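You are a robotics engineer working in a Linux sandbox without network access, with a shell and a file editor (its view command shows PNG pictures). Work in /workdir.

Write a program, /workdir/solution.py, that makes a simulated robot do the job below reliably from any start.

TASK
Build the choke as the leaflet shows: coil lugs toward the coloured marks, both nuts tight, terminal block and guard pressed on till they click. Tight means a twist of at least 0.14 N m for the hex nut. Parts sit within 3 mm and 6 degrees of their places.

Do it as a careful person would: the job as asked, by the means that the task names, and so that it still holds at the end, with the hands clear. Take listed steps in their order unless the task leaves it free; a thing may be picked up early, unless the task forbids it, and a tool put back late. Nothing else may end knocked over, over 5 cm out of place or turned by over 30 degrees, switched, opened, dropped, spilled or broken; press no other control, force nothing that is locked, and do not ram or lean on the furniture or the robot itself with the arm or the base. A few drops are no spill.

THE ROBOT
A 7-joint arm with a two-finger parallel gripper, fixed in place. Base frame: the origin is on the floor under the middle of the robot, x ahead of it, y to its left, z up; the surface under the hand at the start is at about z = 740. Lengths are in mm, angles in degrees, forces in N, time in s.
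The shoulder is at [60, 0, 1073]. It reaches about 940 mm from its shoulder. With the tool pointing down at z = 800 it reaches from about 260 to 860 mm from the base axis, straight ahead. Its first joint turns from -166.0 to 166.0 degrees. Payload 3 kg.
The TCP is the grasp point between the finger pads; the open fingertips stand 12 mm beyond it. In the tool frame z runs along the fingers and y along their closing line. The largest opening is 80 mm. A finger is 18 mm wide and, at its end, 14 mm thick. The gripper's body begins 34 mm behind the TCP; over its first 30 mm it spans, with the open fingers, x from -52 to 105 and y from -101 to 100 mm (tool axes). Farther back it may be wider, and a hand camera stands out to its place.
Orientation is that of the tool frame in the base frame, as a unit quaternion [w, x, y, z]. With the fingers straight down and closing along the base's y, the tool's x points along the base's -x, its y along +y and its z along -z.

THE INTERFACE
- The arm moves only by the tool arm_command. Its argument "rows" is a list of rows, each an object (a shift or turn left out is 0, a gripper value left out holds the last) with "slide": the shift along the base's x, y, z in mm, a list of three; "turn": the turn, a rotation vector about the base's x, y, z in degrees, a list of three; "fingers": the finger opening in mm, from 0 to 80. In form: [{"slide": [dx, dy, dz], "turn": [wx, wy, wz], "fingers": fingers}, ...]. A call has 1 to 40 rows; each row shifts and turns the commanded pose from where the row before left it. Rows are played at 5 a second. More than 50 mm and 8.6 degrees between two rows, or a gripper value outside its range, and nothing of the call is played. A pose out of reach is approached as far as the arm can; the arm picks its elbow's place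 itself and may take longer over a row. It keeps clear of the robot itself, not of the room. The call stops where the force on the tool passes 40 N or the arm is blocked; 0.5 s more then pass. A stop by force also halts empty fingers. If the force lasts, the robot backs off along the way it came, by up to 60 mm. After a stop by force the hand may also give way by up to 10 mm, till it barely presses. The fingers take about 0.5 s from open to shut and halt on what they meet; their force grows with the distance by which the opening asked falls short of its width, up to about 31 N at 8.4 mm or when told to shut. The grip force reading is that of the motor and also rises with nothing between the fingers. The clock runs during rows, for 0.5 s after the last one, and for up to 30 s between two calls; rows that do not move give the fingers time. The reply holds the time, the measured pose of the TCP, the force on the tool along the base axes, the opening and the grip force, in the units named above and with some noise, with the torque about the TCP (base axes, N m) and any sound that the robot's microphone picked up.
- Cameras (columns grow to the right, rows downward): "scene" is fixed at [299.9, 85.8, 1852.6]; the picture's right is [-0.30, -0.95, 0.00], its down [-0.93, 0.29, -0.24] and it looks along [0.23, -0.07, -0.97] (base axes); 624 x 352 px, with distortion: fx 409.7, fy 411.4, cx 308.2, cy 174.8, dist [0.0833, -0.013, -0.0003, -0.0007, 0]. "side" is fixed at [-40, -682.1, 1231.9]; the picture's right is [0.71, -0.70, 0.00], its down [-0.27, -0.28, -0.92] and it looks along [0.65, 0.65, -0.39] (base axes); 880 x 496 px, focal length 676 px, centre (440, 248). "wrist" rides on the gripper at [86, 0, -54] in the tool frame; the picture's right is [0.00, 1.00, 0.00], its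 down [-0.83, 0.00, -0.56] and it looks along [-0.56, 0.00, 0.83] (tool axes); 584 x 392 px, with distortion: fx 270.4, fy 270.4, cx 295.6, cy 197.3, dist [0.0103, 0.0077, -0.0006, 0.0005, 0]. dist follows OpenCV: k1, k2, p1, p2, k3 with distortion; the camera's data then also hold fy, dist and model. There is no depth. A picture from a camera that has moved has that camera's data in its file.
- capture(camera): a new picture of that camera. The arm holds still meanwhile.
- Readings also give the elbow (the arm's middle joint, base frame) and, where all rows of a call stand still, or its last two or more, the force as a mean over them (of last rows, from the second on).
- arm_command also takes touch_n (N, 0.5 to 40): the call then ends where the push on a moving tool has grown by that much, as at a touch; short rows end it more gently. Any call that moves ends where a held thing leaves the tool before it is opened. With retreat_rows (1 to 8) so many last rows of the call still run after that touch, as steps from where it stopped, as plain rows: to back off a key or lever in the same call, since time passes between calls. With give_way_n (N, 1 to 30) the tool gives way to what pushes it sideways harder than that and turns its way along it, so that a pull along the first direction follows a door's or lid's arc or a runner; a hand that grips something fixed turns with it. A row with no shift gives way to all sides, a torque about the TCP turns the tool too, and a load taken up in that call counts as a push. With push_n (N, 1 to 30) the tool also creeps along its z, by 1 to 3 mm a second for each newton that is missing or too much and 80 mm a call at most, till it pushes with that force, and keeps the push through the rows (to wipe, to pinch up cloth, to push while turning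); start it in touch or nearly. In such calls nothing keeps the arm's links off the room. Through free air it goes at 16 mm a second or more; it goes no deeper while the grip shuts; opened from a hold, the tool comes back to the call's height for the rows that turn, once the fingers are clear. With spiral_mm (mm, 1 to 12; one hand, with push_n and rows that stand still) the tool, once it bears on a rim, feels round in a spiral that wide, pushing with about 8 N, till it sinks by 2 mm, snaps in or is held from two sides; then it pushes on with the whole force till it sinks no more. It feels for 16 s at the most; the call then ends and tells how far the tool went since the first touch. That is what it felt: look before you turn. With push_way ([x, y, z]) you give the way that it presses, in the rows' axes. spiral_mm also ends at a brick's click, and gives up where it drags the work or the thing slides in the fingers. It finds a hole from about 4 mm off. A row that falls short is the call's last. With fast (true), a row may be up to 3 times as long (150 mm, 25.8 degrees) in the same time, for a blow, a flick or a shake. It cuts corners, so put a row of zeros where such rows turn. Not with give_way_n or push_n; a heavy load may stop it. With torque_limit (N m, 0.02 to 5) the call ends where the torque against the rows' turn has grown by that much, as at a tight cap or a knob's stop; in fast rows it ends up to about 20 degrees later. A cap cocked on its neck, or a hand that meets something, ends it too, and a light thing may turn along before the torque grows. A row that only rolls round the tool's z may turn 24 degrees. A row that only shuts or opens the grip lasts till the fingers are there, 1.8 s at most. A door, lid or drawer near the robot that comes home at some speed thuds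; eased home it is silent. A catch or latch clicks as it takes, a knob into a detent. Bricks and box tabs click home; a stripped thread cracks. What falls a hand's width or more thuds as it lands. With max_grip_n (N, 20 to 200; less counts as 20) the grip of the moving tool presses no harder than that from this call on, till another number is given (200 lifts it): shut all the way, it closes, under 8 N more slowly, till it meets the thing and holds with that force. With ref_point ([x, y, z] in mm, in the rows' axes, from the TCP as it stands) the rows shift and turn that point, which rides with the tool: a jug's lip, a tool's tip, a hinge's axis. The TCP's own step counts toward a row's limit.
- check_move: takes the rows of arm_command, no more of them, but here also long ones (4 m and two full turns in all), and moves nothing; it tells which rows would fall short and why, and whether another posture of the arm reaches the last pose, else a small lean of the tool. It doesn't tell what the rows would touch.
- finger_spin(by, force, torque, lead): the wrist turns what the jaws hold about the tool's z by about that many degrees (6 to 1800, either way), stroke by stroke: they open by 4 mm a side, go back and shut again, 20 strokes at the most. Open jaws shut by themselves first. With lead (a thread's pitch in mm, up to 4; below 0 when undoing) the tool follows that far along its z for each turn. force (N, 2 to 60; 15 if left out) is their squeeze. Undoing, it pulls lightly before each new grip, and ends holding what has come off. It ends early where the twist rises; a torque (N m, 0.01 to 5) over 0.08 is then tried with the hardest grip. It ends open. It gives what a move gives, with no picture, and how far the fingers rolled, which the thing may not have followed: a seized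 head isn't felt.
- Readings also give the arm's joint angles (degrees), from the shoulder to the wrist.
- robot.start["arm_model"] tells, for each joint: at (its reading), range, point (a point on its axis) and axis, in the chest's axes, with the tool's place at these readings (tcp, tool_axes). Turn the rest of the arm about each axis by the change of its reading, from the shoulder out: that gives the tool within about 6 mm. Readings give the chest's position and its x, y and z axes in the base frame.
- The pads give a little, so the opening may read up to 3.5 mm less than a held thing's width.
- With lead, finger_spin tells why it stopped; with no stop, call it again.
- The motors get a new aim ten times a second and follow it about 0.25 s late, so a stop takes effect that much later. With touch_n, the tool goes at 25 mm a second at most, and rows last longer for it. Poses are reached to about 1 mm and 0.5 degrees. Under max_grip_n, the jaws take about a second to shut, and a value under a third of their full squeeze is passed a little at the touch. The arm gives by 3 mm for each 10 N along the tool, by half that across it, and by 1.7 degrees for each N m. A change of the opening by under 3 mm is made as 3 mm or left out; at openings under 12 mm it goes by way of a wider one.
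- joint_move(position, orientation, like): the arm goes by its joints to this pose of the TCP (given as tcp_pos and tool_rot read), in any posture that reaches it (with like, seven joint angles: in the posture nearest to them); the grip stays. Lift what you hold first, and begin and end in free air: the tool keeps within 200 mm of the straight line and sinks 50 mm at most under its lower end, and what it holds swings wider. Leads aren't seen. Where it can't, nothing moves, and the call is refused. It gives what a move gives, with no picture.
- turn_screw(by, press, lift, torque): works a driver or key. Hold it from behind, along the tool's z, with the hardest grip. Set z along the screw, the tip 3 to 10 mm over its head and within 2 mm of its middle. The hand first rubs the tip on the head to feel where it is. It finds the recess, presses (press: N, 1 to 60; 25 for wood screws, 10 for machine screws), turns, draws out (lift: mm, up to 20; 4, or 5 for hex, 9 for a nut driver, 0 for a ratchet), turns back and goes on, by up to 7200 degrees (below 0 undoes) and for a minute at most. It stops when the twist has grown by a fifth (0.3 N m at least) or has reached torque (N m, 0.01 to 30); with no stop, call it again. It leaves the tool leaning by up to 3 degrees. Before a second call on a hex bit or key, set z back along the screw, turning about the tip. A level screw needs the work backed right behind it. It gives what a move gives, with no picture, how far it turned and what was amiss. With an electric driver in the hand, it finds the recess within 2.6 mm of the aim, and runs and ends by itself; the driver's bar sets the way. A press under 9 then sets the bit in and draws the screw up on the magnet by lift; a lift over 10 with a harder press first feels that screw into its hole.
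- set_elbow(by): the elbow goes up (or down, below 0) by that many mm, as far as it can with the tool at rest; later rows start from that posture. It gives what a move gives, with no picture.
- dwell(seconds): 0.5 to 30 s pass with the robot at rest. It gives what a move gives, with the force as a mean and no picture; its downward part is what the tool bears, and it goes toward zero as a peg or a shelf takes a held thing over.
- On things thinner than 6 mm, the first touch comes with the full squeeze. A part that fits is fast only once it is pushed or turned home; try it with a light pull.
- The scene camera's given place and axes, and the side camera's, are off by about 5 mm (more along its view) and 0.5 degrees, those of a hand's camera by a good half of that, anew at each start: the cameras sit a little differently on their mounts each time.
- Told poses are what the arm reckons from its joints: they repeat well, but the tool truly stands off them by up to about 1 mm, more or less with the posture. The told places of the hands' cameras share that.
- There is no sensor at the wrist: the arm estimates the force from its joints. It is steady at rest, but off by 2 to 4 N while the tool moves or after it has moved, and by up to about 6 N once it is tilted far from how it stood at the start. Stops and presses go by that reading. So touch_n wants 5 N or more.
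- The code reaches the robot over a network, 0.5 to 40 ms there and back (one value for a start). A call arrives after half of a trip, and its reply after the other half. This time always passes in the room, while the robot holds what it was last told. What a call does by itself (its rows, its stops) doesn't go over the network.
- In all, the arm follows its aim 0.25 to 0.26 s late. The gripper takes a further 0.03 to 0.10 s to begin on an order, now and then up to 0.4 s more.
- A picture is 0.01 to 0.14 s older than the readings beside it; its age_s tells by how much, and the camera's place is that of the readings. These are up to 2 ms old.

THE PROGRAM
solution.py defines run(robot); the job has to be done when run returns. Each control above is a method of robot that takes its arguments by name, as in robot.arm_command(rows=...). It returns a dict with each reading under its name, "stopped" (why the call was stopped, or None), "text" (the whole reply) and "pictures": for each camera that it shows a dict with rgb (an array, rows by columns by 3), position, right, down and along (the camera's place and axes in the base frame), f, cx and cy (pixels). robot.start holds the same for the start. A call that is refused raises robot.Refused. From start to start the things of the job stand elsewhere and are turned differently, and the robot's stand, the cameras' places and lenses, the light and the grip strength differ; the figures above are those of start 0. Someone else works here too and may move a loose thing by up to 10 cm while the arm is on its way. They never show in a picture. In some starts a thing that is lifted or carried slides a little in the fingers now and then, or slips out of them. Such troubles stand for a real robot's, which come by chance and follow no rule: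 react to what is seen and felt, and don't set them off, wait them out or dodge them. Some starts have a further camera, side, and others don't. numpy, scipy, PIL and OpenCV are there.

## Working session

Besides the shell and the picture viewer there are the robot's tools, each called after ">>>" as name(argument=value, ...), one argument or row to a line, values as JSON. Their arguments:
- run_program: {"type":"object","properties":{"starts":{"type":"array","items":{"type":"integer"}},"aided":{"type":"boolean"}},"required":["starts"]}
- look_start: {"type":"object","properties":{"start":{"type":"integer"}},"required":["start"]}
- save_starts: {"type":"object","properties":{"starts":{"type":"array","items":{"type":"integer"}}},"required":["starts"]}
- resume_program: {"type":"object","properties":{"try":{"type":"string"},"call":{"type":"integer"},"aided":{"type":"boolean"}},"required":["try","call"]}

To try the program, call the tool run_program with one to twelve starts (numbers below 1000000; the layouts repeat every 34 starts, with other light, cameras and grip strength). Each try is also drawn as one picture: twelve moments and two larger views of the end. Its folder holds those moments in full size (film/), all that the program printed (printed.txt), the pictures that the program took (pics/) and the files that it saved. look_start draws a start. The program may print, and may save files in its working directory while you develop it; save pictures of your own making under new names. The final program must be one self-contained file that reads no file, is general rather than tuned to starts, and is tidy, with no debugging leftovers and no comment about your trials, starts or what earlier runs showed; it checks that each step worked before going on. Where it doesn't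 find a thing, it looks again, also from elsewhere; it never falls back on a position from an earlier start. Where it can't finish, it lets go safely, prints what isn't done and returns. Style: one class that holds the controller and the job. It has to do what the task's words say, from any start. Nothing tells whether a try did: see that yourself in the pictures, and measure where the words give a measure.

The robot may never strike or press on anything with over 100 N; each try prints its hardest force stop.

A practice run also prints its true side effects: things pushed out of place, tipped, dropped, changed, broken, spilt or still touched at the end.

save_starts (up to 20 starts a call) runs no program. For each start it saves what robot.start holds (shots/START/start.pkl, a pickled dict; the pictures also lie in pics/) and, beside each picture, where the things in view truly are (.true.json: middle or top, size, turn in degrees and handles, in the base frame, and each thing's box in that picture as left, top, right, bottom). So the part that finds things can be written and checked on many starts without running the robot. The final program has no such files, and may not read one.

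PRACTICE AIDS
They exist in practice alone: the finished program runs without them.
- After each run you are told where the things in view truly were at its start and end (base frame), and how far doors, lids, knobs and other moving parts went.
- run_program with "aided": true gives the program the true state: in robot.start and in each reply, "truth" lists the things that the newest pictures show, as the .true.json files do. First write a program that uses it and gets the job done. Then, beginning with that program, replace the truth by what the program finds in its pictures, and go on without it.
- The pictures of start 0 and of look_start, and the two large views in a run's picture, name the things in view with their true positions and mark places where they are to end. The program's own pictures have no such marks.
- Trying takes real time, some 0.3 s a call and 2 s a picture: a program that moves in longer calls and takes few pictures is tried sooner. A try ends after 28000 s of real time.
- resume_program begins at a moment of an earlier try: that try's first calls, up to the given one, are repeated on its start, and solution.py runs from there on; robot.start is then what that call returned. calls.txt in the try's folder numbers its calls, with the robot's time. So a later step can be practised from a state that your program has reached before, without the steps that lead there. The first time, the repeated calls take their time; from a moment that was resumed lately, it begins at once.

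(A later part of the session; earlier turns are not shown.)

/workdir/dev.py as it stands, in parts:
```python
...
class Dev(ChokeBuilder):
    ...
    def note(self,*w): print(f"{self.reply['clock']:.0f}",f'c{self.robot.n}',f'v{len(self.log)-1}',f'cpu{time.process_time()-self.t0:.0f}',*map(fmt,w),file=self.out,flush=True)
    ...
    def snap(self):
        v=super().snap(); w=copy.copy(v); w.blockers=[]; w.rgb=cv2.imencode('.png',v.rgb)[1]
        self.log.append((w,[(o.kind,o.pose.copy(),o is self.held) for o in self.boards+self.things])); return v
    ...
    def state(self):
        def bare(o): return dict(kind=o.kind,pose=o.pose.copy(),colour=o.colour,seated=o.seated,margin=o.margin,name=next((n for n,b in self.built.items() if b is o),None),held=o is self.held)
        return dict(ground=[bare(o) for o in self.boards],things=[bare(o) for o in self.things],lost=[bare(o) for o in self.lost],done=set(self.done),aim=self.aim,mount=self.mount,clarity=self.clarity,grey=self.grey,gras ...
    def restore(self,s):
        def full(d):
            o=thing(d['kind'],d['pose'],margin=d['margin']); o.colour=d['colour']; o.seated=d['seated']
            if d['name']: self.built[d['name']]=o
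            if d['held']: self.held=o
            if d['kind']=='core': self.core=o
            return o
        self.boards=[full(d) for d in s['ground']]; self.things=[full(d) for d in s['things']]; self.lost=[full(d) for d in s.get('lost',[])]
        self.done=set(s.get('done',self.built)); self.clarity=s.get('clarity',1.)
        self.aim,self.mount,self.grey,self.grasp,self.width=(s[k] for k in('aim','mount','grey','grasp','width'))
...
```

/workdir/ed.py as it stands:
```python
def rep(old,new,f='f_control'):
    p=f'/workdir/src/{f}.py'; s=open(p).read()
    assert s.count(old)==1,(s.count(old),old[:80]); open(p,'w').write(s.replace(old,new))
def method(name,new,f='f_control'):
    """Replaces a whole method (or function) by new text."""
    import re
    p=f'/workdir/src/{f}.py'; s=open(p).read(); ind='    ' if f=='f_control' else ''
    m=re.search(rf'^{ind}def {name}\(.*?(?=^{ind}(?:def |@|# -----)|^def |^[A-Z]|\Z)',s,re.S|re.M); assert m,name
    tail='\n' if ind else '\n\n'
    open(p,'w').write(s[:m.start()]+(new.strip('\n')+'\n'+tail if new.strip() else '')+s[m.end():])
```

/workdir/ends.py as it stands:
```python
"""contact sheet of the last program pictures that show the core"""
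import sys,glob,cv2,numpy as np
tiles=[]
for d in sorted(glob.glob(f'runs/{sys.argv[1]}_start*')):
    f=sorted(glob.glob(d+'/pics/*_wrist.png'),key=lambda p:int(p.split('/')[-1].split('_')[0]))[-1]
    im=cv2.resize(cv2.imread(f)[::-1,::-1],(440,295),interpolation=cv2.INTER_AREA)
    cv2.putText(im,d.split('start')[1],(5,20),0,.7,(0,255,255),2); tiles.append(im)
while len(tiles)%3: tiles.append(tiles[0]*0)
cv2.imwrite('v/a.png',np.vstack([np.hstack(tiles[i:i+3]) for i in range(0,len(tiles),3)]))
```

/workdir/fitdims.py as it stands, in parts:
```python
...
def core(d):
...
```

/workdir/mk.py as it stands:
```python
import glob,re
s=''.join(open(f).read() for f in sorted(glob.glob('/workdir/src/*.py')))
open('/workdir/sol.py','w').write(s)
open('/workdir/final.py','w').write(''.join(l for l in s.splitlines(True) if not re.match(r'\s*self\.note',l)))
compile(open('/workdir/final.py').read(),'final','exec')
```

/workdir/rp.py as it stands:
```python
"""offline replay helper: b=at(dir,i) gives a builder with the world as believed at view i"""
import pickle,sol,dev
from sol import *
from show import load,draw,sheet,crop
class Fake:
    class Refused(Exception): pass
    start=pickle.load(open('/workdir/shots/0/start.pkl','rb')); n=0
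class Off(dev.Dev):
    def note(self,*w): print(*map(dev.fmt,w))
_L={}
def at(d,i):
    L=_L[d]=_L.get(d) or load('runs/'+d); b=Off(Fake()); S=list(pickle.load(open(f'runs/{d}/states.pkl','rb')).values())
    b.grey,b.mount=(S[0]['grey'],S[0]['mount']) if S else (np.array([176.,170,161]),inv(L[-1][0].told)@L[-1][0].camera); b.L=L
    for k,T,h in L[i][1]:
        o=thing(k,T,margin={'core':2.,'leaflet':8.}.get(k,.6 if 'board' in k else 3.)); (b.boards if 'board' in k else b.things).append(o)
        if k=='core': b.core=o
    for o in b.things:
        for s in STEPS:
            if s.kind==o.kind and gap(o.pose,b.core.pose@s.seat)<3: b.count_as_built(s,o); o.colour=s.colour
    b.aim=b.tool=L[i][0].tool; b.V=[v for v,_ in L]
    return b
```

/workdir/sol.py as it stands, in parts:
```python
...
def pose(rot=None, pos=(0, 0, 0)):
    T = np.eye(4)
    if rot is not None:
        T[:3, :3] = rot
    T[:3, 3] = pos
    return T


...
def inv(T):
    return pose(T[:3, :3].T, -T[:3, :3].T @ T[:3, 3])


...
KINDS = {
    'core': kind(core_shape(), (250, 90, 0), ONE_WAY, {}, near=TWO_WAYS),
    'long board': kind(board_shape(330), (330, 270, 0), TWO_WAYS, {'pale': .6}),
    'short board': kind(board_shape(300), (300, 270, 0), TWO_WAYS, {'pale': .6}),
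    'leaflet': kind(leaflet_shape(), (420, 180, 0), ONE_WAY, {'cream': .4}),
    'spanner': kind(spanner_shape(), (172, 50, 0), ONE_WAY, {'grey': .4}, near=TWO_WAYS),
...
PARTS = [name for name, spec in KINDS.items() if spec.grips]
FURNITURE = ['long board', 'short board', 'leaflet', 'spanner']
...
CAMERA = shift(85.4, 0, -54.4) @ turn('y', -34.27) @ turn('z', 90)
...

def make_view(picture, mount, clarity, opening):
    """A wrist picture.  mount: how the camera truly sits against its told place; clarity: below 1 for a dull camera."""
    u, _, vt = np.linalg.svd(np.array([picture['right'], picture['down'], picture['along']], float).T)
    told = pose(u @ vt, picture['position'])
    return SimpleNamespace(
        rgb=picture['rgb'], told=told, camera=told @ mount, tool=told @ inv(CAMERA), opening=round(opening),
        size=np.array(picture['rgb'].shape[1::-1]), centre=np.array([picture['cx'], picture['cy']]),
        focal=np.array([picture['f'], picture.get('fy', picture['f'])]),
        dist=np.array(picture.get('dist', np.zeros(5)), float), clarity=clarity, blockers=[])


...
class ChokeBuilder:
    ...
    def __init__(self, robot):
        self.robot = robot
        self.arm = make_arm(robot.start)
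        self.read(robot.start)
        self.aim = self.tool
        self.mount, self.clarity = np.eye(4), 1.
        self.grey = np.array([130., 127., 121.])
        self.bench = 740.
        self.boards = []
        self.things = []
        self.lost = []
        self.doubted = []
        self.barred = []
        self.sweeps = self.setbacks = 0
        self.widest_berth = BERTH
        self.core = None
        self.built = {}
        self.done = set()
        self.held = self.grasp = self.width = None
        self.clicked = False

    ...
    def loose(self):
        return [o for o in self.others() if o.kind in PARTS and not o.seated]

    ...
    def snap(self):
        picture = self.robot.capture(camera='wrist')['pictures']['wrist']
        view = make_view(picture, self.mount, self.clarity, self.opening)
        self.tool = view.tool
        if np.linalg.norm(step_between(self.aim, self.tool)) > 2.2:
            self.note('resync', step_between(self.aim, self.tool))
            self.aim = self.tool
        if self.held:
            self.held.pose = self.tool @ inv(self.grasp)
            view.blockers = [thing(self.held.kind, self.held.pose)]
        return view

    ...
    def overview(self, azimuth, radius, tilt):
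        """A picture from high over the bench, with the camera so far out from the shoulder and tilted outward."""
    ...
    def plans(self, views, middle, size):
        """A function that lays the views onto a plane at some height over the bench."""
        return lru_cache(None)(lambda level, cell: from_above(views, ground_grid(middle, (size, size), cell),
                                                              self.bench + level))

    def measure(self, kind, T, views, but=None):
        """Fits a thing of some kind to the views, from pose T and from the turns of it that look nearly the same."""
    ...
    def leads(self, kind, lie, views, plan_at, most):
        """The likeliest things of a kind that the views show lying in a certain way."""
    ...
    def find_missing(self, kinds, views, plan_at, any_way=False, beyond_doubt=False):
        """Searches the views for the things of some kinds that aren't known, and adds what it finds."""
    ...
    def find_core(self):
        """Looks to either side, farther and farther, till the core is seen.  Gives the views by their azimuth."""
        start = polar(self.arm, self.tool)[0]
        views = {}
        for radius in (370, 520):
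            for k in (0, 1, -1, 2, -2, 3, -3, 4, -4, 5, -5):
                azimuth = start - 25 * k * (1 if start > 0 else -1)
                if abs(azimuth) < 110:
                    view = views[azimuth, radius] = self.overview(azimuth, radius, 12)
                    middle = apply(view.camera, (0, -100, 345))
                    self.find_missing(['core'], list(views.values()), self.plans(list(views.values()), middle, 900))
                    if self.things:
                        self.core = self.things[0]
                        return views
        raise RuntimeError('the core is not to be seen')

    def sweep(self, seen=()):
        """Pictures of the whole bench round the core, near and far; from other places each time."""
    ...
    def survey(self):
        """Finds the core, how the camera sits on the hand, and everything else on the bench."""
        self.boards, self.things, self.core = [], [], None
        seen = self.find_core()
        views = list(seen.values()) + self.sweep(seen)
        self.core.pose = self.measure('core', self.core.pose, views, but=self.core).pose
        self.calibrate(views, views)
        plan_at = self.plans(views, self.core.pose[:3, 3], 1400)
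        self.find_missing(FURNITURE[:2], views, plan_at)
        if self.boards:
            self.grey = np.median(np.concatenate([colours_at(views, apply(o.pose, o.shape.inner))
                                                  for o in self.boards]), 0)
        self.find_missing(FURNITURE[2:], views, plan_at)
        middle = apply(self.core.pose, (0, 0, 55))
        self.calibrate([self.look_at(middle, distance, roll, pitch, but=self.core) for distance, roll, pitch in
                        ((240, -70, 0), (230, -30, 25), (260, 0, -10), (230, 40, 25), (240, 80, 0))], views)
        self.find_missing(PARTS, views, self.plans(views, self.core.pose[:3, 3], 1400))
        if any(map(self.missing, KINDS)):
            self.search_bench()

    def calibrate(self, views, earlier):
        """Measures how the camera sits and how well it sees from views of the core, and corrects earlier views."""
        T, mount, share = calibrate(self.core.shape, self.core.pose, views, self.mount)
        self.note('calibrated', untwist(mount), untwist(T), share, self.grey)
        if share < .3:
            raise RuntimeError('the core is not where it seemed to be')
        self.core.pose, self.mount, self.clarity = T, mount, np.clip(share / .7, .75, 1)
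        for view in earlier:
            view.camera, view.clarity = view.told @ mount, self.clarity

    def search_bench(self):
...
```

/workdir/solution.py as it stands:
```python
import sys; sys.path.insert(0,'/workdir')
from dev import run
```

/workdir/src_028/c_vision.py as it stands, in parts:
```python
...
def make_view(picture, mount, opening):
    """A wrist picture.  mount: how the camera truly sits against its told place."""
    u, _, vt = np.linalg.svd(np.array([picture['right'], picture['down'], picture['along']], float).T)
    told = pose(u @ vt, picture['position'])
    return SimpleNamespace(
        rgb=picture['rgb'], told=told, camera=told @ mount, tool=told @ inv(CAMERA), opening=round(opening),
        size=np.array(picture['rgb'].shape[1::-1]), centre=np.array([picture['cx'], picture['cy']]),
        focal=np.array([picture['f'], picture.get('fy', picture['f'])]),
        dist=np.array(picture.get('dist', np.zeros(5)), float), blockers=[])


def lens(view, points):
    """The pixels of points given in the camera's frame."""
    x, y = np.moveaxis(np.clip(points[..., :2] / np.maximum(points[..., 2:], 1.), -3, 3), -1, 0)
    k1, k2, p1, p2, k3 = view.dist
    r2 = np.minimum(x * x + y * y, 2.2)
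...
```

```bash
cd /workdir; export OMP_NUM_THREADS=1 OPENBLAS_NUM_THREADS=1; cp -r src src_031; cat > x.py <<'E'
from ed import *
rep('''def make_view(picture, mount, clarity, opening):
    """A wrist picture.  mount: how the camera truly sits against its told place; clarity: below 1 for a dull camera."""
''','''def make_view(picture, opening):
    """A wrist picture as the camera gives it, taken with the fingers at some opening."""
''','c_vision')
rep('''        rgb=picture['rgb'], told=told, camera=told @ mount, tool=told @ inv(CAMERA), opening=round(opening),
''','''        raw=picture['rgb'], told=told, tool=told @ inv(CAMERA), opening=round(opening),
''','c_vision')
rep('''float), clarity=clarity, blockers=[])
''','''float), blockers=[])


def correct(view, mount, gain, clarity):
    """Allows for how the camera sits against its told place, for dim light, and for a lens that blurs (clarity < 1)."""
    view.camera, view.rgb, view.clarity = view.told @ mount, cv2.convertScaleAbs(view.raw, alpha=gain), clarity
''','c_vision')
rep("        self.mount, self.clarity = np.eye(4), 1.\n","        self.mount, self.gain, self.clarity = np.eye(4), 1., 1.\n")
rep('''        picture = self.robot.capture(camera='wrist')['pictures']['wrist']
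        view = make_view(picture, self.mount, self.clarity, self.opening)
''','''        view = make_view(self.robot.capture(camera='wrist')['pictures']['wrist'], self.opening)
        correct(view, self.mount, self.gain, self.clarity)
''')
rep('''        views = list(seen.values()) + self.sweep(seen)
''','''        views = list(seen.values()) + self.sweep(seen)
        self.expose(views)
''')
rep('''            view.camera, view.clarity = view.told @ mount, self.clarity
''','''            correct(view, mount, self.gain, self.clarity)
''')
rep('''    def calibrate(self, views, earlier):''','''    def expose(self, views):
        """Brightens these views, and all later ones, if the light is dim."""
        self.gain = float(np.clip(125 / np.percentile([view.raw[::4, ::4] for view in views], 90), 1, 4))
        self.note('gain', self.gain)
        for view in views:
            correct(view, self.mount, self.gain, self.clarity)

    def calibrate(self, views, earlier):''')
rep('''                    view = views[azimuth, radius] = self.overview(azimuth, radius, 12)
''','''                    view = views[azimuth, radius] = self.overview(azimuth, radius, 12)
                    self.expose(list(views.values()))
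''')
E
python x.py && python mk.py && python lint.py
sed -i "s/w=copy.copy(v); w.blockers=\[\]; w.rgb/w=copy.copy(v); w.blockers=[]; w.raw=None; w.rgb/; s/clarity=self.clarity,/clarity=self.clarity,gain=self.gain,/; s/self.clarity=s.get('clarity',1.)/self.clarity=s.get('clarity',1.); self.gain=s.get('gain',1.)/" dev.py
cat > x.py <<'E'
from rp import *
for gain in (1,None):
    b=at('031_start132',120)
    for v in b.V: v.raw=getattr(v,'keep',v.rgb); v.keep=v.raw
    b.note=lambda *a:None
    if gain is None: b.expose(b.V[:11])
    for v in b.V: correct(v,b.mount,b.gain,1.)
    b.grey=np.array([47.,46,42])*b.gain
    b.calibrate(b.V[11:16],b.V); print('gain',b.gain,'clarity',b.clarity)
    c=[o for o in b.loose() if o.kind=='collar'][0]
    print(' true collar',[round(b.measure('collar',c.pose,[b.V[i] for i in I],but=c).share,2) for I in ((84,),(120,),(120,121),(120,121,122))])
    out=[]; b.note=lambda *a: out.append(f'{a[1]}:{a[4]:.2f}') if a[0]=='found' else None
    b.boards,b.things,b.built=[],[b.core],{}
    V=b.V[:11]; pl=b.plans(V,b.core.pose[:3,3],1400); b.find_missing(FURNITURE+PARTS,V,pl); print(' ',' '.join(out))
    # phantoms: with everything known, what else passes?
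    print('  phantoms',[(k,round(o.share,2),round(o.proof,2)) for k in PARTS for o in b.leads(k,KINDS[k].lies[0],V,pl,2)])
E
python x.py
```

```text
classes ['ChokeBuilder']
?? 1529         """Takes note of what the views show to have been moved."""
gain 1.0 clarity 0.9103077419291249
 true collar [np.float64(0.36), np.float64(0.37), np.float64(0.37), np.float64(0.42)]
  long board:0.39 short board:0.50 leaflet:0.81 spanner:0.49 coil:0.77 coil:0.77 coil:0.76 collar:0.62 collar:0.59 collar:0.63 collar:0.55 collar:0.49 collar:0.38 bar:0.83 yoke:0.75 block:0.65 guard:0.69 nut:0.66 nut:0.63
  phantoms []
gain 2.232142857142857 clarity 1.0
 true collar [np.float64(0.55), np.float64(0.57), np.float64(0.57), np.float64(0.61)]
  long board:0.39 short board:0.51 leaflet:0.80 spanner:0.50 coil:0.75 coil:0.74 coil:0.74 collar:0.69 collar:0.71 collar:0.73 collar:0.75 collar:0.68 collar:0.57 bar:0.81 yoke:0.79 block:0.68 guard:0.79 nut:0.67 nut:0.70
  phantoms [('yoke', np.float64(0.36), np.float64(0.21))]
```

```bash
cd /workdir; export OMP_NUM_THREADS=1 OPENBLAS_NUM_THREADS=1; grep -n "#" final.py | cut -d'#' -f2- | grep -v "^ ----" | cut -c1-130; python dry.py 6 2>&1 | cut -c1-150; cp final.py solution.py; cp final.py final_032.py; wc -l solution.py
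```

```text
 a nut slides freely till it is so far over its seat
 N m, with a reserve
 off the middle, where a finger would jam between the lugs
 by its sides or by its pegs
 added to the joints' lower limits, to keep elbow and wrist bent
 added to the upper limits: the arm folds further by swinging its elbow aside
 N
 the most room that the fingers leave round anything
 the same, where there is no other way
 from the shoulder's axis
 square mm
 only the lugs tell how it lies, and upside down is the less likely
 any two long edges would pass for its sides
 so would those of the core's plate
 it is clear, and shows no other sign of being upside down
6: cpu 15 motion 565s setbacks 0 coil(59,-39) collar(50,-18) PUSH block block(32,-10) guard(33,39)
2175 solution.py
```

>>> run_program(
  starts=[132,136,137,138,139,140,141,142,143,144,145,146],
  aided=false,
)

```text
start 132: the program ran to its end; ended at 1020 s after 678 calls; force stops 0; side effects: none; picture: runs/032_start132/film.png
truly, at the start (base frame, mm): choke core middle [448.0, 324.0, 808.0], turned -44.0 degrees; insulating collar middle [37.0, 568.0, 751.0], turned -149.0 degrees; insulating collar middle [354.0, 559.0, 752.0], turned 28.0 degrees; choke coil middle [166.0, 765.0, 768.0], turned 156.0 degrees; insulating collar middle [155.0, 604.0, 752.0], turned 105.0 degrees; insulating collar middle [279.0, 604.0, 752.0], turned -122.0 degrees; choke coil middle [471.0, 477.0, 763.0], turned 55.0 degrees; insulating collar middle [220.0, 562.0, 752.0], turned 65.0 degrees; insulating collar middle [279.0, 245.0, 744.0], turned -123.0 degrees; choke coil middle [399.0, 200.0, 763.0], turned -121.0 degrees; iron yoke middle [701.0, -120.0, 751.0], turned 6.0 degrees; clamp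 bar middle [791.0, 168.0, 755.0], turned -34.0 degrees; hex nut middle [445.0, 58.0, 746.0], turned 44.0 degrees; hex nut middle [526.0, 362.0, 746.0], turned 141.0 degrees; terminal block middle [613.0, 127.0, 760.0], turned -54.0 degrees; terminal guard middle [639.0, 181.0, 755.0], turned -57.0 degrees
truly, at the end (base frame, mm): choke core middle [448.0, 324.0, 808.0], turned -43.0 degrees; insulating collar middle [493.0, 281.0, 826.0], turned 137.0 degrees; insulating collar middle [448.0, 325.0, 772.0], turned -44.0 degrees; choke coil middle [400.0, 363.0, 799.0], turned -43.0 degrees; insulating collar middle [403.0, 367.0, 826.0], turned -44.0 degrees; insulating collar middle [493.0, 282.0, 772.0], turned -43.0 degrees; choke coil middle [445.0, 321.0, 799.0], turned -44.0 degrees; insulating collar middle [448.0, 324.0, 826.0], turned -43.0 degrees; insulating collar middle [404.0, 367.0, 772.0], turned 137.0 degrees; choke coil middle [490.0, 278.0, 799.0], turned -43.0 degrees; iron yoke middle [448.0, 325.0, 842.0], turned -43.0 degrees; clamp bar middle [449.0, 324.0, 860.0], turned 137.0 degrees; hex nut middle [524.0, 252.0, 867.0], turned -67.0 degrees; hex nut middle [372.0, 396.0, 867.0], turned 29.0 degrees; terminal block middle [449.0, 324.0, 873.0], turned 137.0 degrees; terminal guard middle [449.0, 324.0, 882.0], turned 137.0 degrees
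upper collar at the green mark: the collar slipped out of the fingers
The choke is built.

start 136: the program ran to its end; ended at 940 s after 628 calls; force stops 0; side effects: none; picture: runs/032_start136/film.png
truly, at the start (base frame, mm): choke core middle [562.0, -36.0, 808.0], turned -95.0 degrees; insulating collar middle [515.0, 238.0, 752.0], turned -23.0 degrees; insulating collar middle [710.0, -7.0, 744.0], turned -35.0 degrees; choke coil middle [573.0, 368.0, 771.0], turned 147.0 degrees; insulating collar middle [530.0, 163.0, 752.0], turned 11.0 degrees; insulating collar middle [409.0, 325.0, 748.0], turned 14.0 degrees; choke coil middle [749.0, 392.0, 767.0], turned -153.0 degrees; insulating collar middle [425.0, 4.0, 744.0], turned -130.0 degrees; insulating collar middle [699.0, 249.0, 752.0], turned 122.0 degrees; choke coil middle [670.0, -123.0, 763.0], turned 159.0 degrees; iron yoke middle [813.0, -345.0, 751.0], turned 120.0 degrees; clamp bar middle [663.0, -335.0, 755.0], turned -91.0 degrees; hex nut middle [604.0, -331.0, 754.0], turned -14.0 degrees; hex nut middle [596.0, -392.0, 754.0], turned 98.0 degrees; terminal block middle [491.0, -349.0, 760.0], turned 3.0 degrees; terminal guard middle [472.0, -260.0, 755.0], turned -91.0 degrees
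truly, at the end (base frame, mm): choke core middle [562.0, -36.0, 808.0], turned -95.0 degrees; insulating collar middle [556.0, -97.0, 772.0], turned -95.0 degrees; insulating collar middle [563.0, -36.0, 772.0], turned 85.0 degrees; choke coil middle [563.0, 26.0, 799.0], turned -95.0 degrees; insulating collar middle [557.0, -98.0, 826.0], turned 85.0 degrees; insulating collar middle [562.0, -36.0, 826.0], turned -95.0 degrees; choke coil middle [557.0, -35.0, 799.0], turned -96.0 degrees; insulating collar middle [568.0, 25.0, 772.0], turned 85.0 degrees; insulating collar middle [568.0, 26.0, 826.0], turned -95.0 degrees; choke coil middle [552.0, -97.0, 799.0], turned -95.0 degrees; iron yoke middle [563.0, -36.0, 842.0], turned -95.0 degrees; clamp bar middle [562.0, -35.0, 860.0], turned 84.0 degrees; hex nut middle [572.0, 69.0, 867.0], turned -137.0 degrees; hex nut middle [553.0, -140.0, 867.0], turned -167.0 degrees; terminal block middle [562.0, -35.0, 873.0], turned -96.0 degrees; terminal guard middle [562.0, -35.0, 882.0], turned 84.0 degrees
The choke is built.

start 137: the program ran to its end; ended at 953 s after 637 calls; force stops 0; side effects: none; picture: runs/032_start137/film.png
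truly, at the start (base frame, mm): choke core middle [320.0, -433.0, 808.0], turned -137.0 degrees; insulating collar middle [534.0, -30.0, 751.0], turned -4.0 degrees; insulating collar middle [480.0, -121.0, 752.0], turned -38.0 degrees; choke coil middle [698.0, -321.0, 763.0], turned -61.0 degrees; insulating collar middle [738.0, -162.0, 744.0], turned 147.0 degrees; insulating collar middle [264.0, -251.0, 744.0], turned -39.0 degrees; choke coil middle [421.0, -45.0, 763.0], turned 128.0 degrees; insulating collar middle [368.0, -114.0, 749.0], turned 118.0 degrees; insulating collar middle [208.0, -306.0, 744.0], turned 18.0 degrees; choke coil middle [592.0, -402.0, 763.0], turned -41.0 degrees; iron yoke middle [371.0, -623.0, 751.0], turned 55.0 degrees; clamp bar middle [-47.0, -744.0, 755.0], turned 138.0 degrees; hex nut middle [34.0, -467.0, 754.0], turned -48.0 degrees; hex nut middle [12.0, -668.0, 754.0], turned -74.0 degrees; terminal block middle [144.0, -406.0, 752.0], turned -71.0 degrees; terminal guard middle [111.0, -631.0, 755.0], turned 133.0 degrees
truly, at the end (base frame, mm): choke core middle [320.0, -433.0, 808.0], turned -137.0 degrees; insulating collar middle [321.0, -433.0, 826.0], turned -137.0 degrees; insulating collar middle [366.0, -391.0, 826.0], turned 43.0 degrees; choke coil middle [363.0, -388.0, 799.0], turned -137.0 degrees; insulating collar middle [276.0, -475.0, 826.0], turned 43.0 degrees; insulating collar middle [321.0, -433.0, 772.0], turned 43.0 degrees; choke coil middle [317.0, -430.0, 799.0], turned -137.0 degrees; insulating collar middle [275.0, -475.0, 772.0], turned -138.0 degrees; insulating collar middle [366.0, -391.0, 772.0], turned -137.0 degrees; choke coil middle [272.0, -472.0, 799.0], turned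 -137.0 degrees; iron yoke middle [320.0, -433.0, 842.0], turned -138.0 degrees; clamp bar middle [320.0, -433.0, 860.0], turned -137.0 degrees; hex nut middle [397.0, -361.0, 867.0], turned -58.0 degrees; hex nut middle [243.0, -504.0, 867.0], turned -28.0 degrees; terminal block middle [320.0, -433.0, 873.0], turned 43.0 degrees; terminal guard middle [320.0, -433.0, 882.0], turned -137.0 degrees
lower collar at the green mark: something has been moved
The choke is built.

start 138: the program ran to its end; ended at 894 s after 604 calls; force stops 0; side effects: none; picture: runs/032_start138/film.png
truly, at the start (base frame, mm): choke core middle [472.0, 408.0, 808.0], turned 128.0 degrees; insulating collar middle [-77.0, 584.0, 744.0], turned 160.0 degrees; insulating collar middle [372.0, 557.0, 750.0], turned 56.0 degrees; choke coil middle [107.0, 434.0, 771.0], turned -177.0 degrees; insulating collar middle [304.0, 371.0, 744.0], turned -118.0 degrees; insulating collar middle [86.0, 576.0, 752.0], turned 19.0 degrees; choke coil middle [147.0, 734.0, 769.0], turned 107.0 degrees; insulating collar middle [245.0, 294.0, 744.0], turned -107.0 degrees; insulating collar middle [257.0, 566.0, 752.0], turned 104.0 degrees; choke coil middle [44.0, 681.0, 763.0], turned -169.0 degrees; iron yoke middle [721.0, 28.0, 757.0], turned 149.0 degrees; clamp bar middle [682.0, 229.0, 755.0], turned -63.0 degrees; hex nut middle [596.0, -103.0, 746.0], turned 64.0 degrees; hex nut middle [355.0, 221.0, 746.0], turned -62.0 degrees; terminal block middle [466.0, 178.0, 760.0], turned -73.0 degrees; terminal guard middle [626.0, 118.0, 755.0], turned -90.0 degrees
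truly, at the end (base frame, mm): choke core middle [472.0, 408.0, 808.0], turned 128.0 degrees; insulating collar middle [433.0, 457.0, 826.0], turned -52.0 degrees; insulating collar middle [472.0, 408.0, 772.0], turned 128.0 degrees; choke coil middle [514.0, 362.0, 799.0], turned 128.0 degrees; insulating collar middle [510.0, 360.0, 772.0], turned -51.0 degrees; insulating collar middle [472.0, 409.0, 826.0], turned 128.0 degrees; choke coil middle [476.0, 411.0, 799.0], turned 128.0 degrees; insulating collar middle [434.0, 456.0, 772.0], turned 128.0 degrees; insulating collar middle [510.0, 359.0, 826.0], turned 129.0 degrees; choke coil middle [437.0, 460.0, 799.0], turned 128.0 degrees; iron yoke middle [472.0, 407.0, 842.0], turned 128.0 degrees; clamp bar middle [472.0, 408.0, 860.0], turned -52.0 degrees; hex nut middle [407.0, 490.0, 867.0], turned -129.0 degrees; terminal block middle [472.0, 408.0, 873.0], turned -52.0 degrees; terminal guard middle [472.0, 408.0, 882.0], turned -52.0 degrees; leaflet middle [636.0, 617.0, 873.0], turned -57.0 degrees
The choke is built.

start 139: the program ran to its end; ended at 943 s after 637 calls; force stops 0; side effects: none; picture: runs/032_start139/film.png
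truly, at the start (base frame, mm): choke core middle [485.0, 365.0, 808.0], turned -43.0 degrees; insulating collar middle [299.0, 370.0, 744.0], turned 102.0 degrees; insulating collar middle [134.0, 544.0, 752.0], turned -130.0 degrees; choke coil middle [317.0, 688.0, 771.0], turned 137.0 degrees; insulating collar middle [88.0, 618.0, 752.0], turned 162.0 degrees; insulating collar middle [566.0, 546.0, 744.0], turned 17.0 degrees; choke coil middle [260.0, 577.0, 771.0], turned -95.0 degrees; insulating collar middle [412.0, 277.0, 744.0], turned -85.0 degrees; insulating collar middle [596.0, 437.0, 744.0], turned -147.0 degrees; choke coil middle [442.0, 758.0, 763.0], turned 141.0 degrees; iron yoke middle [824.0, -33.0, 756.0], turned 170.0 degrees; clamp bar middle [749.0, 355.0, 747.0], turned 151.0 degrees; hex nut middle [639.0, 222.0, 754.0], turned 62.0 degrees; hex nut middle [817.0, 139.0, 754.0], turned 94.0 degrees; terminal block middle [735.0, 125.0, 760.0], turned -47.0 degrees; terminal guard middle [865.0, 72.0, 753.0], turned -175.0 degrees
truly, at the end (base frame, mm): choke core middle [485.0, 365.0, 808.0], turned -43.0 degrees; insulating collar middle [531.0, 324.0, 772.0], turned 137.0 degrees; insulating collar middle [485.0, 365.0, 826.0], turned 137.0 degrees; choke coil middle [436.0, 404.0, 799.0], turned -43.0 degrees; insulating collar middle [531.0, 324.0, 826.0], turned 138.0 degrees; insulating collar middle [440.0, 407.0, 826.0], turned -43.0 degrees; choke coil middle [482.0, 362.0, 799.0], turned -42.0 degrees; insulating collar middle [440.0, 407.0, 772.0], turned 137.0 degrees; insulating collar middle [485.0, 366.0, 772.0], turned 137.0 degrees; choke coil middle [527.0, 320.0, 799.0], turned -43.0 degrees; iron yoke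 middle [485.0, 365.0, 842.0], turned -43.0 degrees; clamp bar middle [486.0, 366.0, 860.0], turned -43.0 degrees; hex nut middle [408.0, 437.0, 867.0], turned -26.0 degrees; hex nut middle [562.0, 294.0, 867.0], turned 4.0 degrees; terminal block middle [486.0, 366.0, 873.0], turned 137.0 degrees; terminal guard middle [486.0, 366.0, 882.0], turned 137.0 degrees
The choke is built.

start 140: the program ran to its end; ended at 1020 s after 662 calls; force stops 0; side effects: none; picture: runs/032_start140/film.png
truly, at the start (base frame, mm): choke core middle [551.0, 380.0, 808.0], turned -54.0 degrees; insulating collar middle [420.0, 553.0, 752.0], turned 81.0 degrees; insulating collar middle [234.0, 727.0, 744.0], turned -45.0 degrees; choke coil middle [524.0, 604.0, 763.0], turned -152.0 degrees; insulating collar middle [116.0, 550.0, 751.0], turned 42.0 degrees; insulating collar middle [601.0, 538.0, 744.0], turned 72.0 degrees; choke coil middle [255.0, 438.0, 771.0], turned 111.0 degrees; insulating collar middle [389.0, 267.0, 744.0], turned -48.0 degrees; insulating collar middle [163.0, 617.0, 749.0], turned 39.0 degrees; choke coil middle [352.0, 807.0, 763.0], turned -27.0 degrees; iron yoke middle [766.0, 187.0, 759.0], turned 141.0 degrees; clamp bar middle [803.0, 213.0, 755.0], turned -43.0 degrees; hex nut middle [557.0, 230.0, 746.0], turned 121.0 degrees; hex nut middle [835.0, 306.0, 746.0], turned 33.0 degrees; terminal block middle [754.0, -61.0, 758.0], turned 142.0 degrees; terminal guard middle [520.0, 133.0, 753.0], turned 134.0 degrees
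truly, at the end (base frame, mm): choke core middle [551.0, 380.0, 808.0], turned -54.0 degrees; insulating collar middle [588.0, 330.0, 772.0], turned 126.0 degrees; insulating collar middle [588.0, 330.0, 826.0], turned -54.0 degrees; choke coil middle [511.0, 428.0, 799.0], turned -54.0 degrees; insulating collar middle [551.0, 380.0, 826.0], turned -55.0 degrees; insulating collar middle [515.0, 430.0, 772.0], turned -54.0 degrees; choke coil middle [547.0, 377.0, 799.0], turned -54.0 degrees; insulating collar middle [551.0, 380.0, 772.0], turned 126.0 degrees; insulating collar middle [515.0, 430.0, 826.0], turned -54.0 degrees; choke coil middle [584.0, 327.0, 799.0], turned -54.0 degrees; iron yoke middle [552.0, 380.0, 842.0], turned -54.0 degrees; clamp bar middle [552.0, 380.0, 860.0], turned 126.0 degrees; hex nut middle [490.0, 465.0, 867.0], turned 84.0 degrees; hex nut middle [612.0, 295.0, 867.0], turned 115.0 degrees; terminal block middle [552.0, 380.0, 873.0], turned -54.0 degrees; terminal guard middle [552.0, 380.0, 882.0], turned -55.0 degrees
green coil: the coil slipped out of the fingers
The choke is built.

start 141: the program ran to its end; ended at 1018 s after 665 calls; force stops 0; side effects: none; picture: runs/032_start141/film.png
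truly, at the start (base frame, mm): choke core middle [403.0, 431.0, 808.0], turned -45.0 degrees; insulating collar middle [248.0, 370.0, 744.0], turned -61.0 degrees; insulating collar middle [83.0, 682.0, 752.0], turned 128.0 degrees; choke coil middle [140.0, 621.0, 771.0], turned 81.0 degrees; insulating collar middle [-12.0, 654.0, 749.0], turned 55.0 degrees; insulating collar middle [348.0, 679.0, 749.0], turned -28.0 degrees; choke coil middle [390.0, 289.0, 763.0], turned -85.0 degrees; insulating collar middle [291.0, 277.0, 744.0], turned -134.0 degrees; insulating collar middle [322.0, 768.0, 744.0], turned 146.0 degrees; choke coil middle [435.0, 595.0, 763.0], turned 68.0 degrees; iron yoke middle [668.0, 288.0, 759.0], turned -90.0 degrees; clamp bar middle [673.0, 100.0, 755.0], turned -52.0 degrees; hex nut middle [566.0, 158.0, 754.0], turned -35.0 degrees; hex nut middle [603.0, 441.0, 746.0], turned -152.0 degrees; terminal block middle [502.0, 482.0, 752.0], turned -31.0 degrees; terminal guard middle [740.0, 169.0, 755.0], turned -162.0 degrees
truly, at the end (base frame, mm): choke core middle [403.0, 431.0, 808.0], turned -45.0 degrees; insulating collar middle [359.0, 475.0, 772.0], turned 135.0 degrees; insulating collar middle [359.0, 475.0, 826.0], turned -45.0 degrees; choke coil middle [356.0, 472.0, 799.0], turned -45.0 degrees; insulating collar middle [403.0, 431.0, 826.0], turned -45.0 degrees; insulating collar middle [446.0, 388.0, 772.0], turned -45.0 degrees; choke coil middle [400.0, 428.0, 799.0], turned -45.0 degrees; insulating collar middle [403.0, 431.0, 772.0], turned 135.0 degrees; insulating collar middle [447.0, 388.0, 826.0], turned -45.0 degrees; choke coil middle [444.0, 385.0, 799.0], turned -45.0 degrees; iron yoke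 middle [404.0, 431.0, 842.0], turned 135.0 degrees; clamp bar middle [403.0, 432.0, 860.0], turned 135.0 degrees; hex nut middle [329.0, 506.0, 867.0], turned -143.0 degrees; hex nut middle [477.0, 357.0, 867.0], turned 179.0 degrees; terminal block middle [403.0, 432.0, 873.0], turned 135.0 degrees; terminal guard middle [403.0, 432.0, 882.0], turned 135.0 degrees
nut at the yellow end: something has been moved
The choke is built.

start 142: the program ran to its end; ended at 1031 s after 674 calls; force stops 0; side effects: none; picture: runs/032_start142/film.png
truly, at the start (base frame, mm): choke core middle [457.0, -360.0, 808.0], turned -48.0 degrees; insulating collar middle [672.0, -183.0, 752.0], turned -16.0 degrees; insulating collar middle [596.0, -45.0, 751.0], turned 12.0 degrees; choke coil middle [744.0, -387.0, 763.0], turned -41.0 degrees; insulating collar middle [852.0, -34.0, 744.0], turned -55.0 degrees; insulating collar middle [876.0, -110.0, 744.0], turned -43.0 degrees; choke coil middle [906.0, -200.0, 767.0], turned -41.0 degrees; insulating collar middle [482.0, -138.0, 748.0], turned -50.0 degrees; insulating collar middle [809.0, -293.0, 749.0], turned 17.0 degrees; choke coil middle [749.0, -227.0, 771.0], turned -45.0 degrees; iron yoke middle [350.0, -654.0, 759.0], turned -121.0 degrees; clamp bar middle [188.0, -643.0, 754.0], turned 67.0 degrees; hex nut middle [411.0, -463.0, 754.0], turned 37.0 degrees; hex nut middle [60.0, -545.0, 746.0], turned 81.0 degrees; terminal block middle [622.0, -458.0, 752.0], turned -99.0 degrees; terminal guard middle [563.0, -302.0, 747.0], turned -74.0 degrees
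truly, at the end (base frame, mm): choke core middle [458.0, -359.0, 808.0], turned -48.0 degrees; insulating collar middle [458.0, -359.0, 772.0], turned 133.0 degrees; insulating collar middle [499.0, -404.0, 772.0], turned 133.0 degrees; choke coil middle [413.0, -316.0, 799.0], turned -48.0 degrees; insulating collar middle [500.0, -405.0, 826.0], turned 132.0 degrees; insulating collar middle [459.0, -359.0, 826.0], turned 133.0 degrees; choke coil middle [454.0, -362.0, 799.0], turned -48.0 degrees; insulating collar middle [417.0, -313.0, 772.0], turned -48.0 degrees; insulating collar middle [417.0, -313.0, 826.0], turned 132.0 degrees; choke coil middle [497.0, -407.0, 799.0], turned -48.0 degrees; iron yoke middle [459.0, -359.0, 842.0], turned 132.0 degrees; clamp bar middle [459.0, -359.0, 860.0], turned -48.0 degrees; hex nut middle [387.0, -281.0, 867.0], turned -90.0 degrees; hex nut middle [529.0, -436.0, 867.0], turned -63.0 degrees; terminal block middle [459.0, -359.0, 873.0], turned 132.0 degrees; terminal guard middle [459.0, -359.0, 882.0], turned 132.0 degrees
The choke is built.

start 143: the program ran to its end; ended at 1347 s after 805 calls; force stops 0; side effects: none; picture: runs/032_start143/film.png
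truly, at the start (base frame, mm): choke core middle [618.0, 66.0, 808.0], turned -90.0 degrees; insulating collar middle [528.0, 448.0, 752.0], turned -19.0 degrees; insulating collar middle [386.0, 180.0, 744.0], turned -121.0 degrees; choke coil middle [673.0, 328.0, 771.0], turned 23.0 degrees; insulating collar middle [388.0, 381.0, 749.0], turned -23.0 degrees; insulating collar middle [728.0, 193.0, 744.0], turned 135.0 degrees; choke coil middle [600.0, 568.0, 763.0], turned -59.0 degrees; insulating collar middle [617.0, 235.0, 752.0], turned -106.0 degrees; insulating collar middle [726.0, 45.0, 744.0], turned -137.0 degrees; choke coil middle [558.0, 362.0, 771.0], turned 52.0 degrees; iron yoke middle [490.0, 87.0, 751.0], turned -127.0 degrees; clamp bar middle [492.0, -441.0, 747.0], turned -164.0 degrees; hex nut middle [615.0, -203.0, 754.0], turned 36.0 degrees; hex nut middle [840.0, -209.0, 746.0], turned 120.0 degrees; terminal block middle [408.0, -44.0, 752.0], turned -7.0 degrees; terminal guard middle [681.0, -237.0, 755.0], turned 103.0 degrees
truly, at the end (base frame, mm): choke core middle [618.0, 66.0, 808.0], turned -90.0 degrees; insulating collar middle [618.0, 66.0, 826.0], turned 90.0 degrees; insulating collar middle [618.0, 4.0, 772.0], turned -90.0 degrees; choke coil middle [613.0, 128.0, 799.0], turned -90.0 degrees; insulating collar middle [618.0, 128.0, 826.0], turned 90.0 degrees; insulating collar middle [618.0, 66.0, 772.0], turned -90.0 degrees; choke coil middle [613.0, 65.0, 799.0], turned -90.0 degrees; insulating collar middle [618.0, 4.0, 826.0], turned -90.0 degrees; insulating collar middle [618.0, 128.0, 772.0], turned 90.0 degrees; choke coil middle [613.0, 4.0, 799.0], turned -90.0 degrees; iron yoke middle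 [618.0, 66.0, 842.0], turned 90.0 degrees; clamp bar middle [618.0, 65.0, 860.0], turned 90.0 degrees; hex nut middle [618.0, 171.0, 867.0], turned -9.0 degrees; hex nut middle [618.0, -39.0, 866.0], turned 68.0 degrees; terminal block middle [618.0, 65.0, 873.0], turned -90.0 degrees; terminal guard middle [618.0, 65.0, 882.0], turned 90.0 degrees
nut at the red end: the nut slipped out of the fingers
terminal guard: something has been moved
terminal guard: the guard slipped out of the fingers
terminal guard: the guard caught on its way down
The choke is built.

start 144: the program ran to its end; ended at 1108 s after 712 calls; force stops 0; side effects: none; picture: runs/032_start144/film.png
truly, at the start (base frame, mm): choke core middle [403.0, 382.0, 808.0], turned -45.0 degrees; insulating collar middle [67.0, 581.0, 751.0], turned 156.0 degrees; insulating collar middle [277.0, 818.0, 752.0], turned 0.0 degrees; choke coil middle [188.0, 609.0, 771.0], turned 49.0 degrees; insulating collar middle [84.0, 759.0, 744.0], turned 58.0 degrees; insulating collar middle [320.0, 323.0, 744.0], turned -158.0 degrees; choke coil middle [513.0, 468.0, 763.0], turned 89.0 degrees; insulating collar middle [262.0, 662.0, 752.0], turned -106.0 degrees; insulating collar middle [165.0, 472.0, 752.0], turned -140.0 degrees; choke coil middle [365.0, 601.0, 771.0], turned 134.0 degrees; iron yoke middle [677.0, 28.0, 752.0], turned -139.0 degrees; clamp bar middle [821.0, 220.0, 755.0], turned -41.0 degrees; hex nut middle [693.0, 290.0, 754.0], turned 148.0 degrees; hex nut middle [785.0, 0.0, 746.0], turned -6.0 degrees; terminal block middle [663.0, 141.0, 760.0], turned -178.0 degrees; terminal guard middle [560.0, 274.0, 755.0], turned -144.0 degrees
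truly, at the end (base frame, mm): choke core middle [403.0, 381.0, 808.0], turned -45.0 degrees; insulating collar middle [447.0, 338.0, 772.0], turned 135.0 degrees; insulating collar middle [403.0, 382.0, 826.0], turned -45.0 degrees; choke coil middle [355.0, 422.0, 799.0], turned -45.0 degrees; insulating collar middle [447.0, 338.0, 826.0], turned 135.0 degrees; insulating collar middle [359.0, 425.0, 826.0], turned -45.0 degrees; choke coil middle [399.0, 379.0, 799.0], turned -46.0 degrees; insulating collar middle [403.0, 381.0, 772.0], turned 135.0 degrees; insulating collar middle [359.0, 425.0, 772.0], turned -45.0 degrees; choke coil middle [444.0, 335.0, 799.0], turned -45.0 degrees; iron yoke middle [403.0, 381.0, 842.0], turned -45.0 degrees; clamp bar middle [403.0, 382.0, 860.0], turned 135.0 degrees; hex nut middle [328.0, 456.0, 867.0], turned -90.0 degrees; hex nut middle [477.0, 307.0, 867.0], turned -61.0 degrees; terminal block middle [403.0, 382.0, 873.0], turned 135.0 degrees; terminal guard middle [403.0, 382.0, 882.0], turned 135.0 degrees
lower collar at the yellow mark: the collar slipped out of the fingers
The choke is built.

start 145: the program ran to its end; ended at 1016 s after 662 calls; force stops 0; side effects: none; picture: runs/032_start145/film.png
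truly, at the start (base frame, mm): choke core middle [416.0, 356.0, 808.0], turned -43.0 degrees; insulating collar middle [96.0, 535.0, 752.0], turned 32.0 degrees; insulating collar middle [250.0, 532.0, 752.0], turned 0.0 degrees; choke coil middle [68.0, 679.0, 771.0], turned 117.0 degrees; insulating collar middle [377.0, 230.0, 744.0], turned -26.0 degrees; insulating collar middle [105.0, 741.0, 751.0], turned -137.0 degrees; choke coil middle [344.0, 751.0, 763.0], turned 159.0 degrees; insulating collar middle [539.0, 485.0, 744.0], turned 70.0 degrees; insulating collar middle [293.0, 287.0, 744.0], turned -171.0 degrees; choke coil middle [143.0, 639.0, 771.0], turned -49.0 degrees; iron yoke middle [672.0, 320.0, 759.0], turned 48.0 degrees; clamp bar middle [624.0, 65.0, 755.0], turned -43.0 degrees; hex nut middle [737.0, 115.0, 754.0], turned -4.0 degrees; hex nut middle [717.0, 168.0, 754.0], turned 96.0 degrees; terminal block middle [820.0, 322.0, 752.0], turned 143.0 degrees; terminal guard middle [434.0, 169.0, 755.0], turned 19.0 degrees
truly, at the end (base frame, mm): choke core middle [416.0, 356.0, 808.0], turned -43.0 degrees; insulating collar middle [416.0, 356.0, 826.0], turned -43.0 degrees; insulating collar middle [370.0, 399.0, 826.0], turned -43.0 degrees; choke coil middle [367.0, 395.0, 799.0], turned -43.0 degrees; insulating collar middle [371.0, 398.0, 772.0], turned 137.0 degrees; insulating collar middle [461.0, 314.0, 826.0], turned -43.0 degrees; choke coil middle [412.0, 353.0, 799.0], turned -44.0 degrees; insulating collar middle [461.0, 315.0, 772.0], turned 137.0 degrees; insulating collar middle [416.0, 357.0, 772.0], turned 136.0 degrees; choke coil middle [458.0, 310.0, 799.0], turned -43.0 degrees; iron yoke middle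 [416.0, 357.0, 842.0], turned -43.0 degrees; clamp bar middle [416.0, 357.0, 860.0], turned 137.0 degrees; hex nut middle [493.0, 284.0, 867.0], turned -117.0 degrees; hex nut middle [339.0, 427.0, 867.0], turned 95.0 degrees; terminal block middle [416.0, 357.0, 873.0], turned -43.0 degrees; terminal guard middle [416.0, 357.0, 882.0], turned -43.0 degrees
upper collar at the red mark: something has been moved
The choke is built.

start 146: the program ran to its end; ended at 1091 s after 694 calls; force stops 1, the hardest at 40 N; side effects: none; picture: runs/032_start146/film.png
truly, at the start (base frame, mm): choke core middle [481.0, 379.0, 808.0], turned 130.0 degrees; insulating collar middle [404.0, 688.0, 744.0], turned -166.0 degrees; insulating collar middle [32.0, 583.0, 744.0], turned 52.0 degrees; choke coil middle [205.0, 648.0, 771.0], turned 73.0 degrees; insulating collar middle [164.0, 478.0, 752.0], turned -45.0 degrees; insulating collar middle [356.0, 312.0, 744.0], turned -145.0 degrees; choke coil middle [235.0, 774.0, 768.0], turned 53.0 degrees; insulating collar middle [253.0, 440.0, 752.0], turned 90.0 degrees; insulating collar middle [603.0, 434.0, 744.0], turned 46.0 degrees; choke coil middle [452.0, 567.0, 768.0], turned 28.0 degrees; iron yoke middle [678.0, 186.0, 759.0], turned -45.0 degrees; clamp bar middle [834.0, 232.0, 753.0], turned 83.0 degrees; hex nut middle [675.0, 236.0, 754.0], turned -122.0 degrees; hex nut middle [645.0, 395.0, 746.0], turned -132.0 degrees; terminal block middle [644.0, 62.0, 760.0], turned -17.0 degrees; terminal guard middle [719.0, -64.0, 753.0], turned -175.0 degrees
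truly, at the end (base frame, mm): choke core middle [481.0, 379.0, 808.0], turned 130.0 degrees; insulating collar middle [521.0, 331.0, 826.0], turned -50.0 degrees; insulating collar middle [442.0, 426.0, 826.0], turned -50.0 degrees; choke coil middle [525.0, 334.0, 799.0], turned 130.0 degrees; insulating collar middle [481.0, 379.0, 826.0], turned -50.0 degrees; insulating collar middle [481.0, 378.0, 772.0], turned -50.0 degrees; choke coil middle [484.0, 382.0, 799.0], turned 130.0 degrees; insulating collar middle [441.0, 426.0, 772.0], turned -50.0 degrees; insulating collar middle [521.0, 331.0, 772.0], turned 130.0 degrees; choke coil middle [445.0, 429.0, 799.0], turned 130.0 degrees; iron yoke middle [481.0, 379.0, 842.0], turned -50.0 degrees; clamp bar middle [481.0, 378.0, 860.0], turned 130.0 degrees; hex nut middle [414.0, 459.0, 867.0], turned 117.0 degrees; hex nut middle [549.0, 298.0, 867.0], turned 149.0 degrees; terminal block middle [481.0, 378.0, 873.0], turned -50.0 degrees; terminal guard middle [481.0, 378.0, 882.0], turned -50.0 degrees
lower collar at the yellow mark: the collar slipped out of the fingers
green coil: something has been moved
The choke is built.
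```

```bash
cd /workdir && cmp solution.py final_032.py && echo same && python ends.py 032; ls runs | grep '^032' ; ls runs/032_start138 runs/032_start138/film; cat runs/032_start138/printed.txt
```

```text
same
032_start132
032_start136
032_start137
032_start138
032_start139
032_start140
032_start141
032_start142
032_start143
032_start144
032_start145
032_start146
runs/032_start138:
calls.txt
film
film.png
pics
printed.txt
solution.py

runs/032_start138/film:
00_0s.png
01_45s.png
02_86s.png
03_128s.png
04_165s.png
05_232s.png
06_286s.png
07_397s.png
08_490s.png
09_670s.png
10_786s.png
11_894s.png
The choke is built.
```

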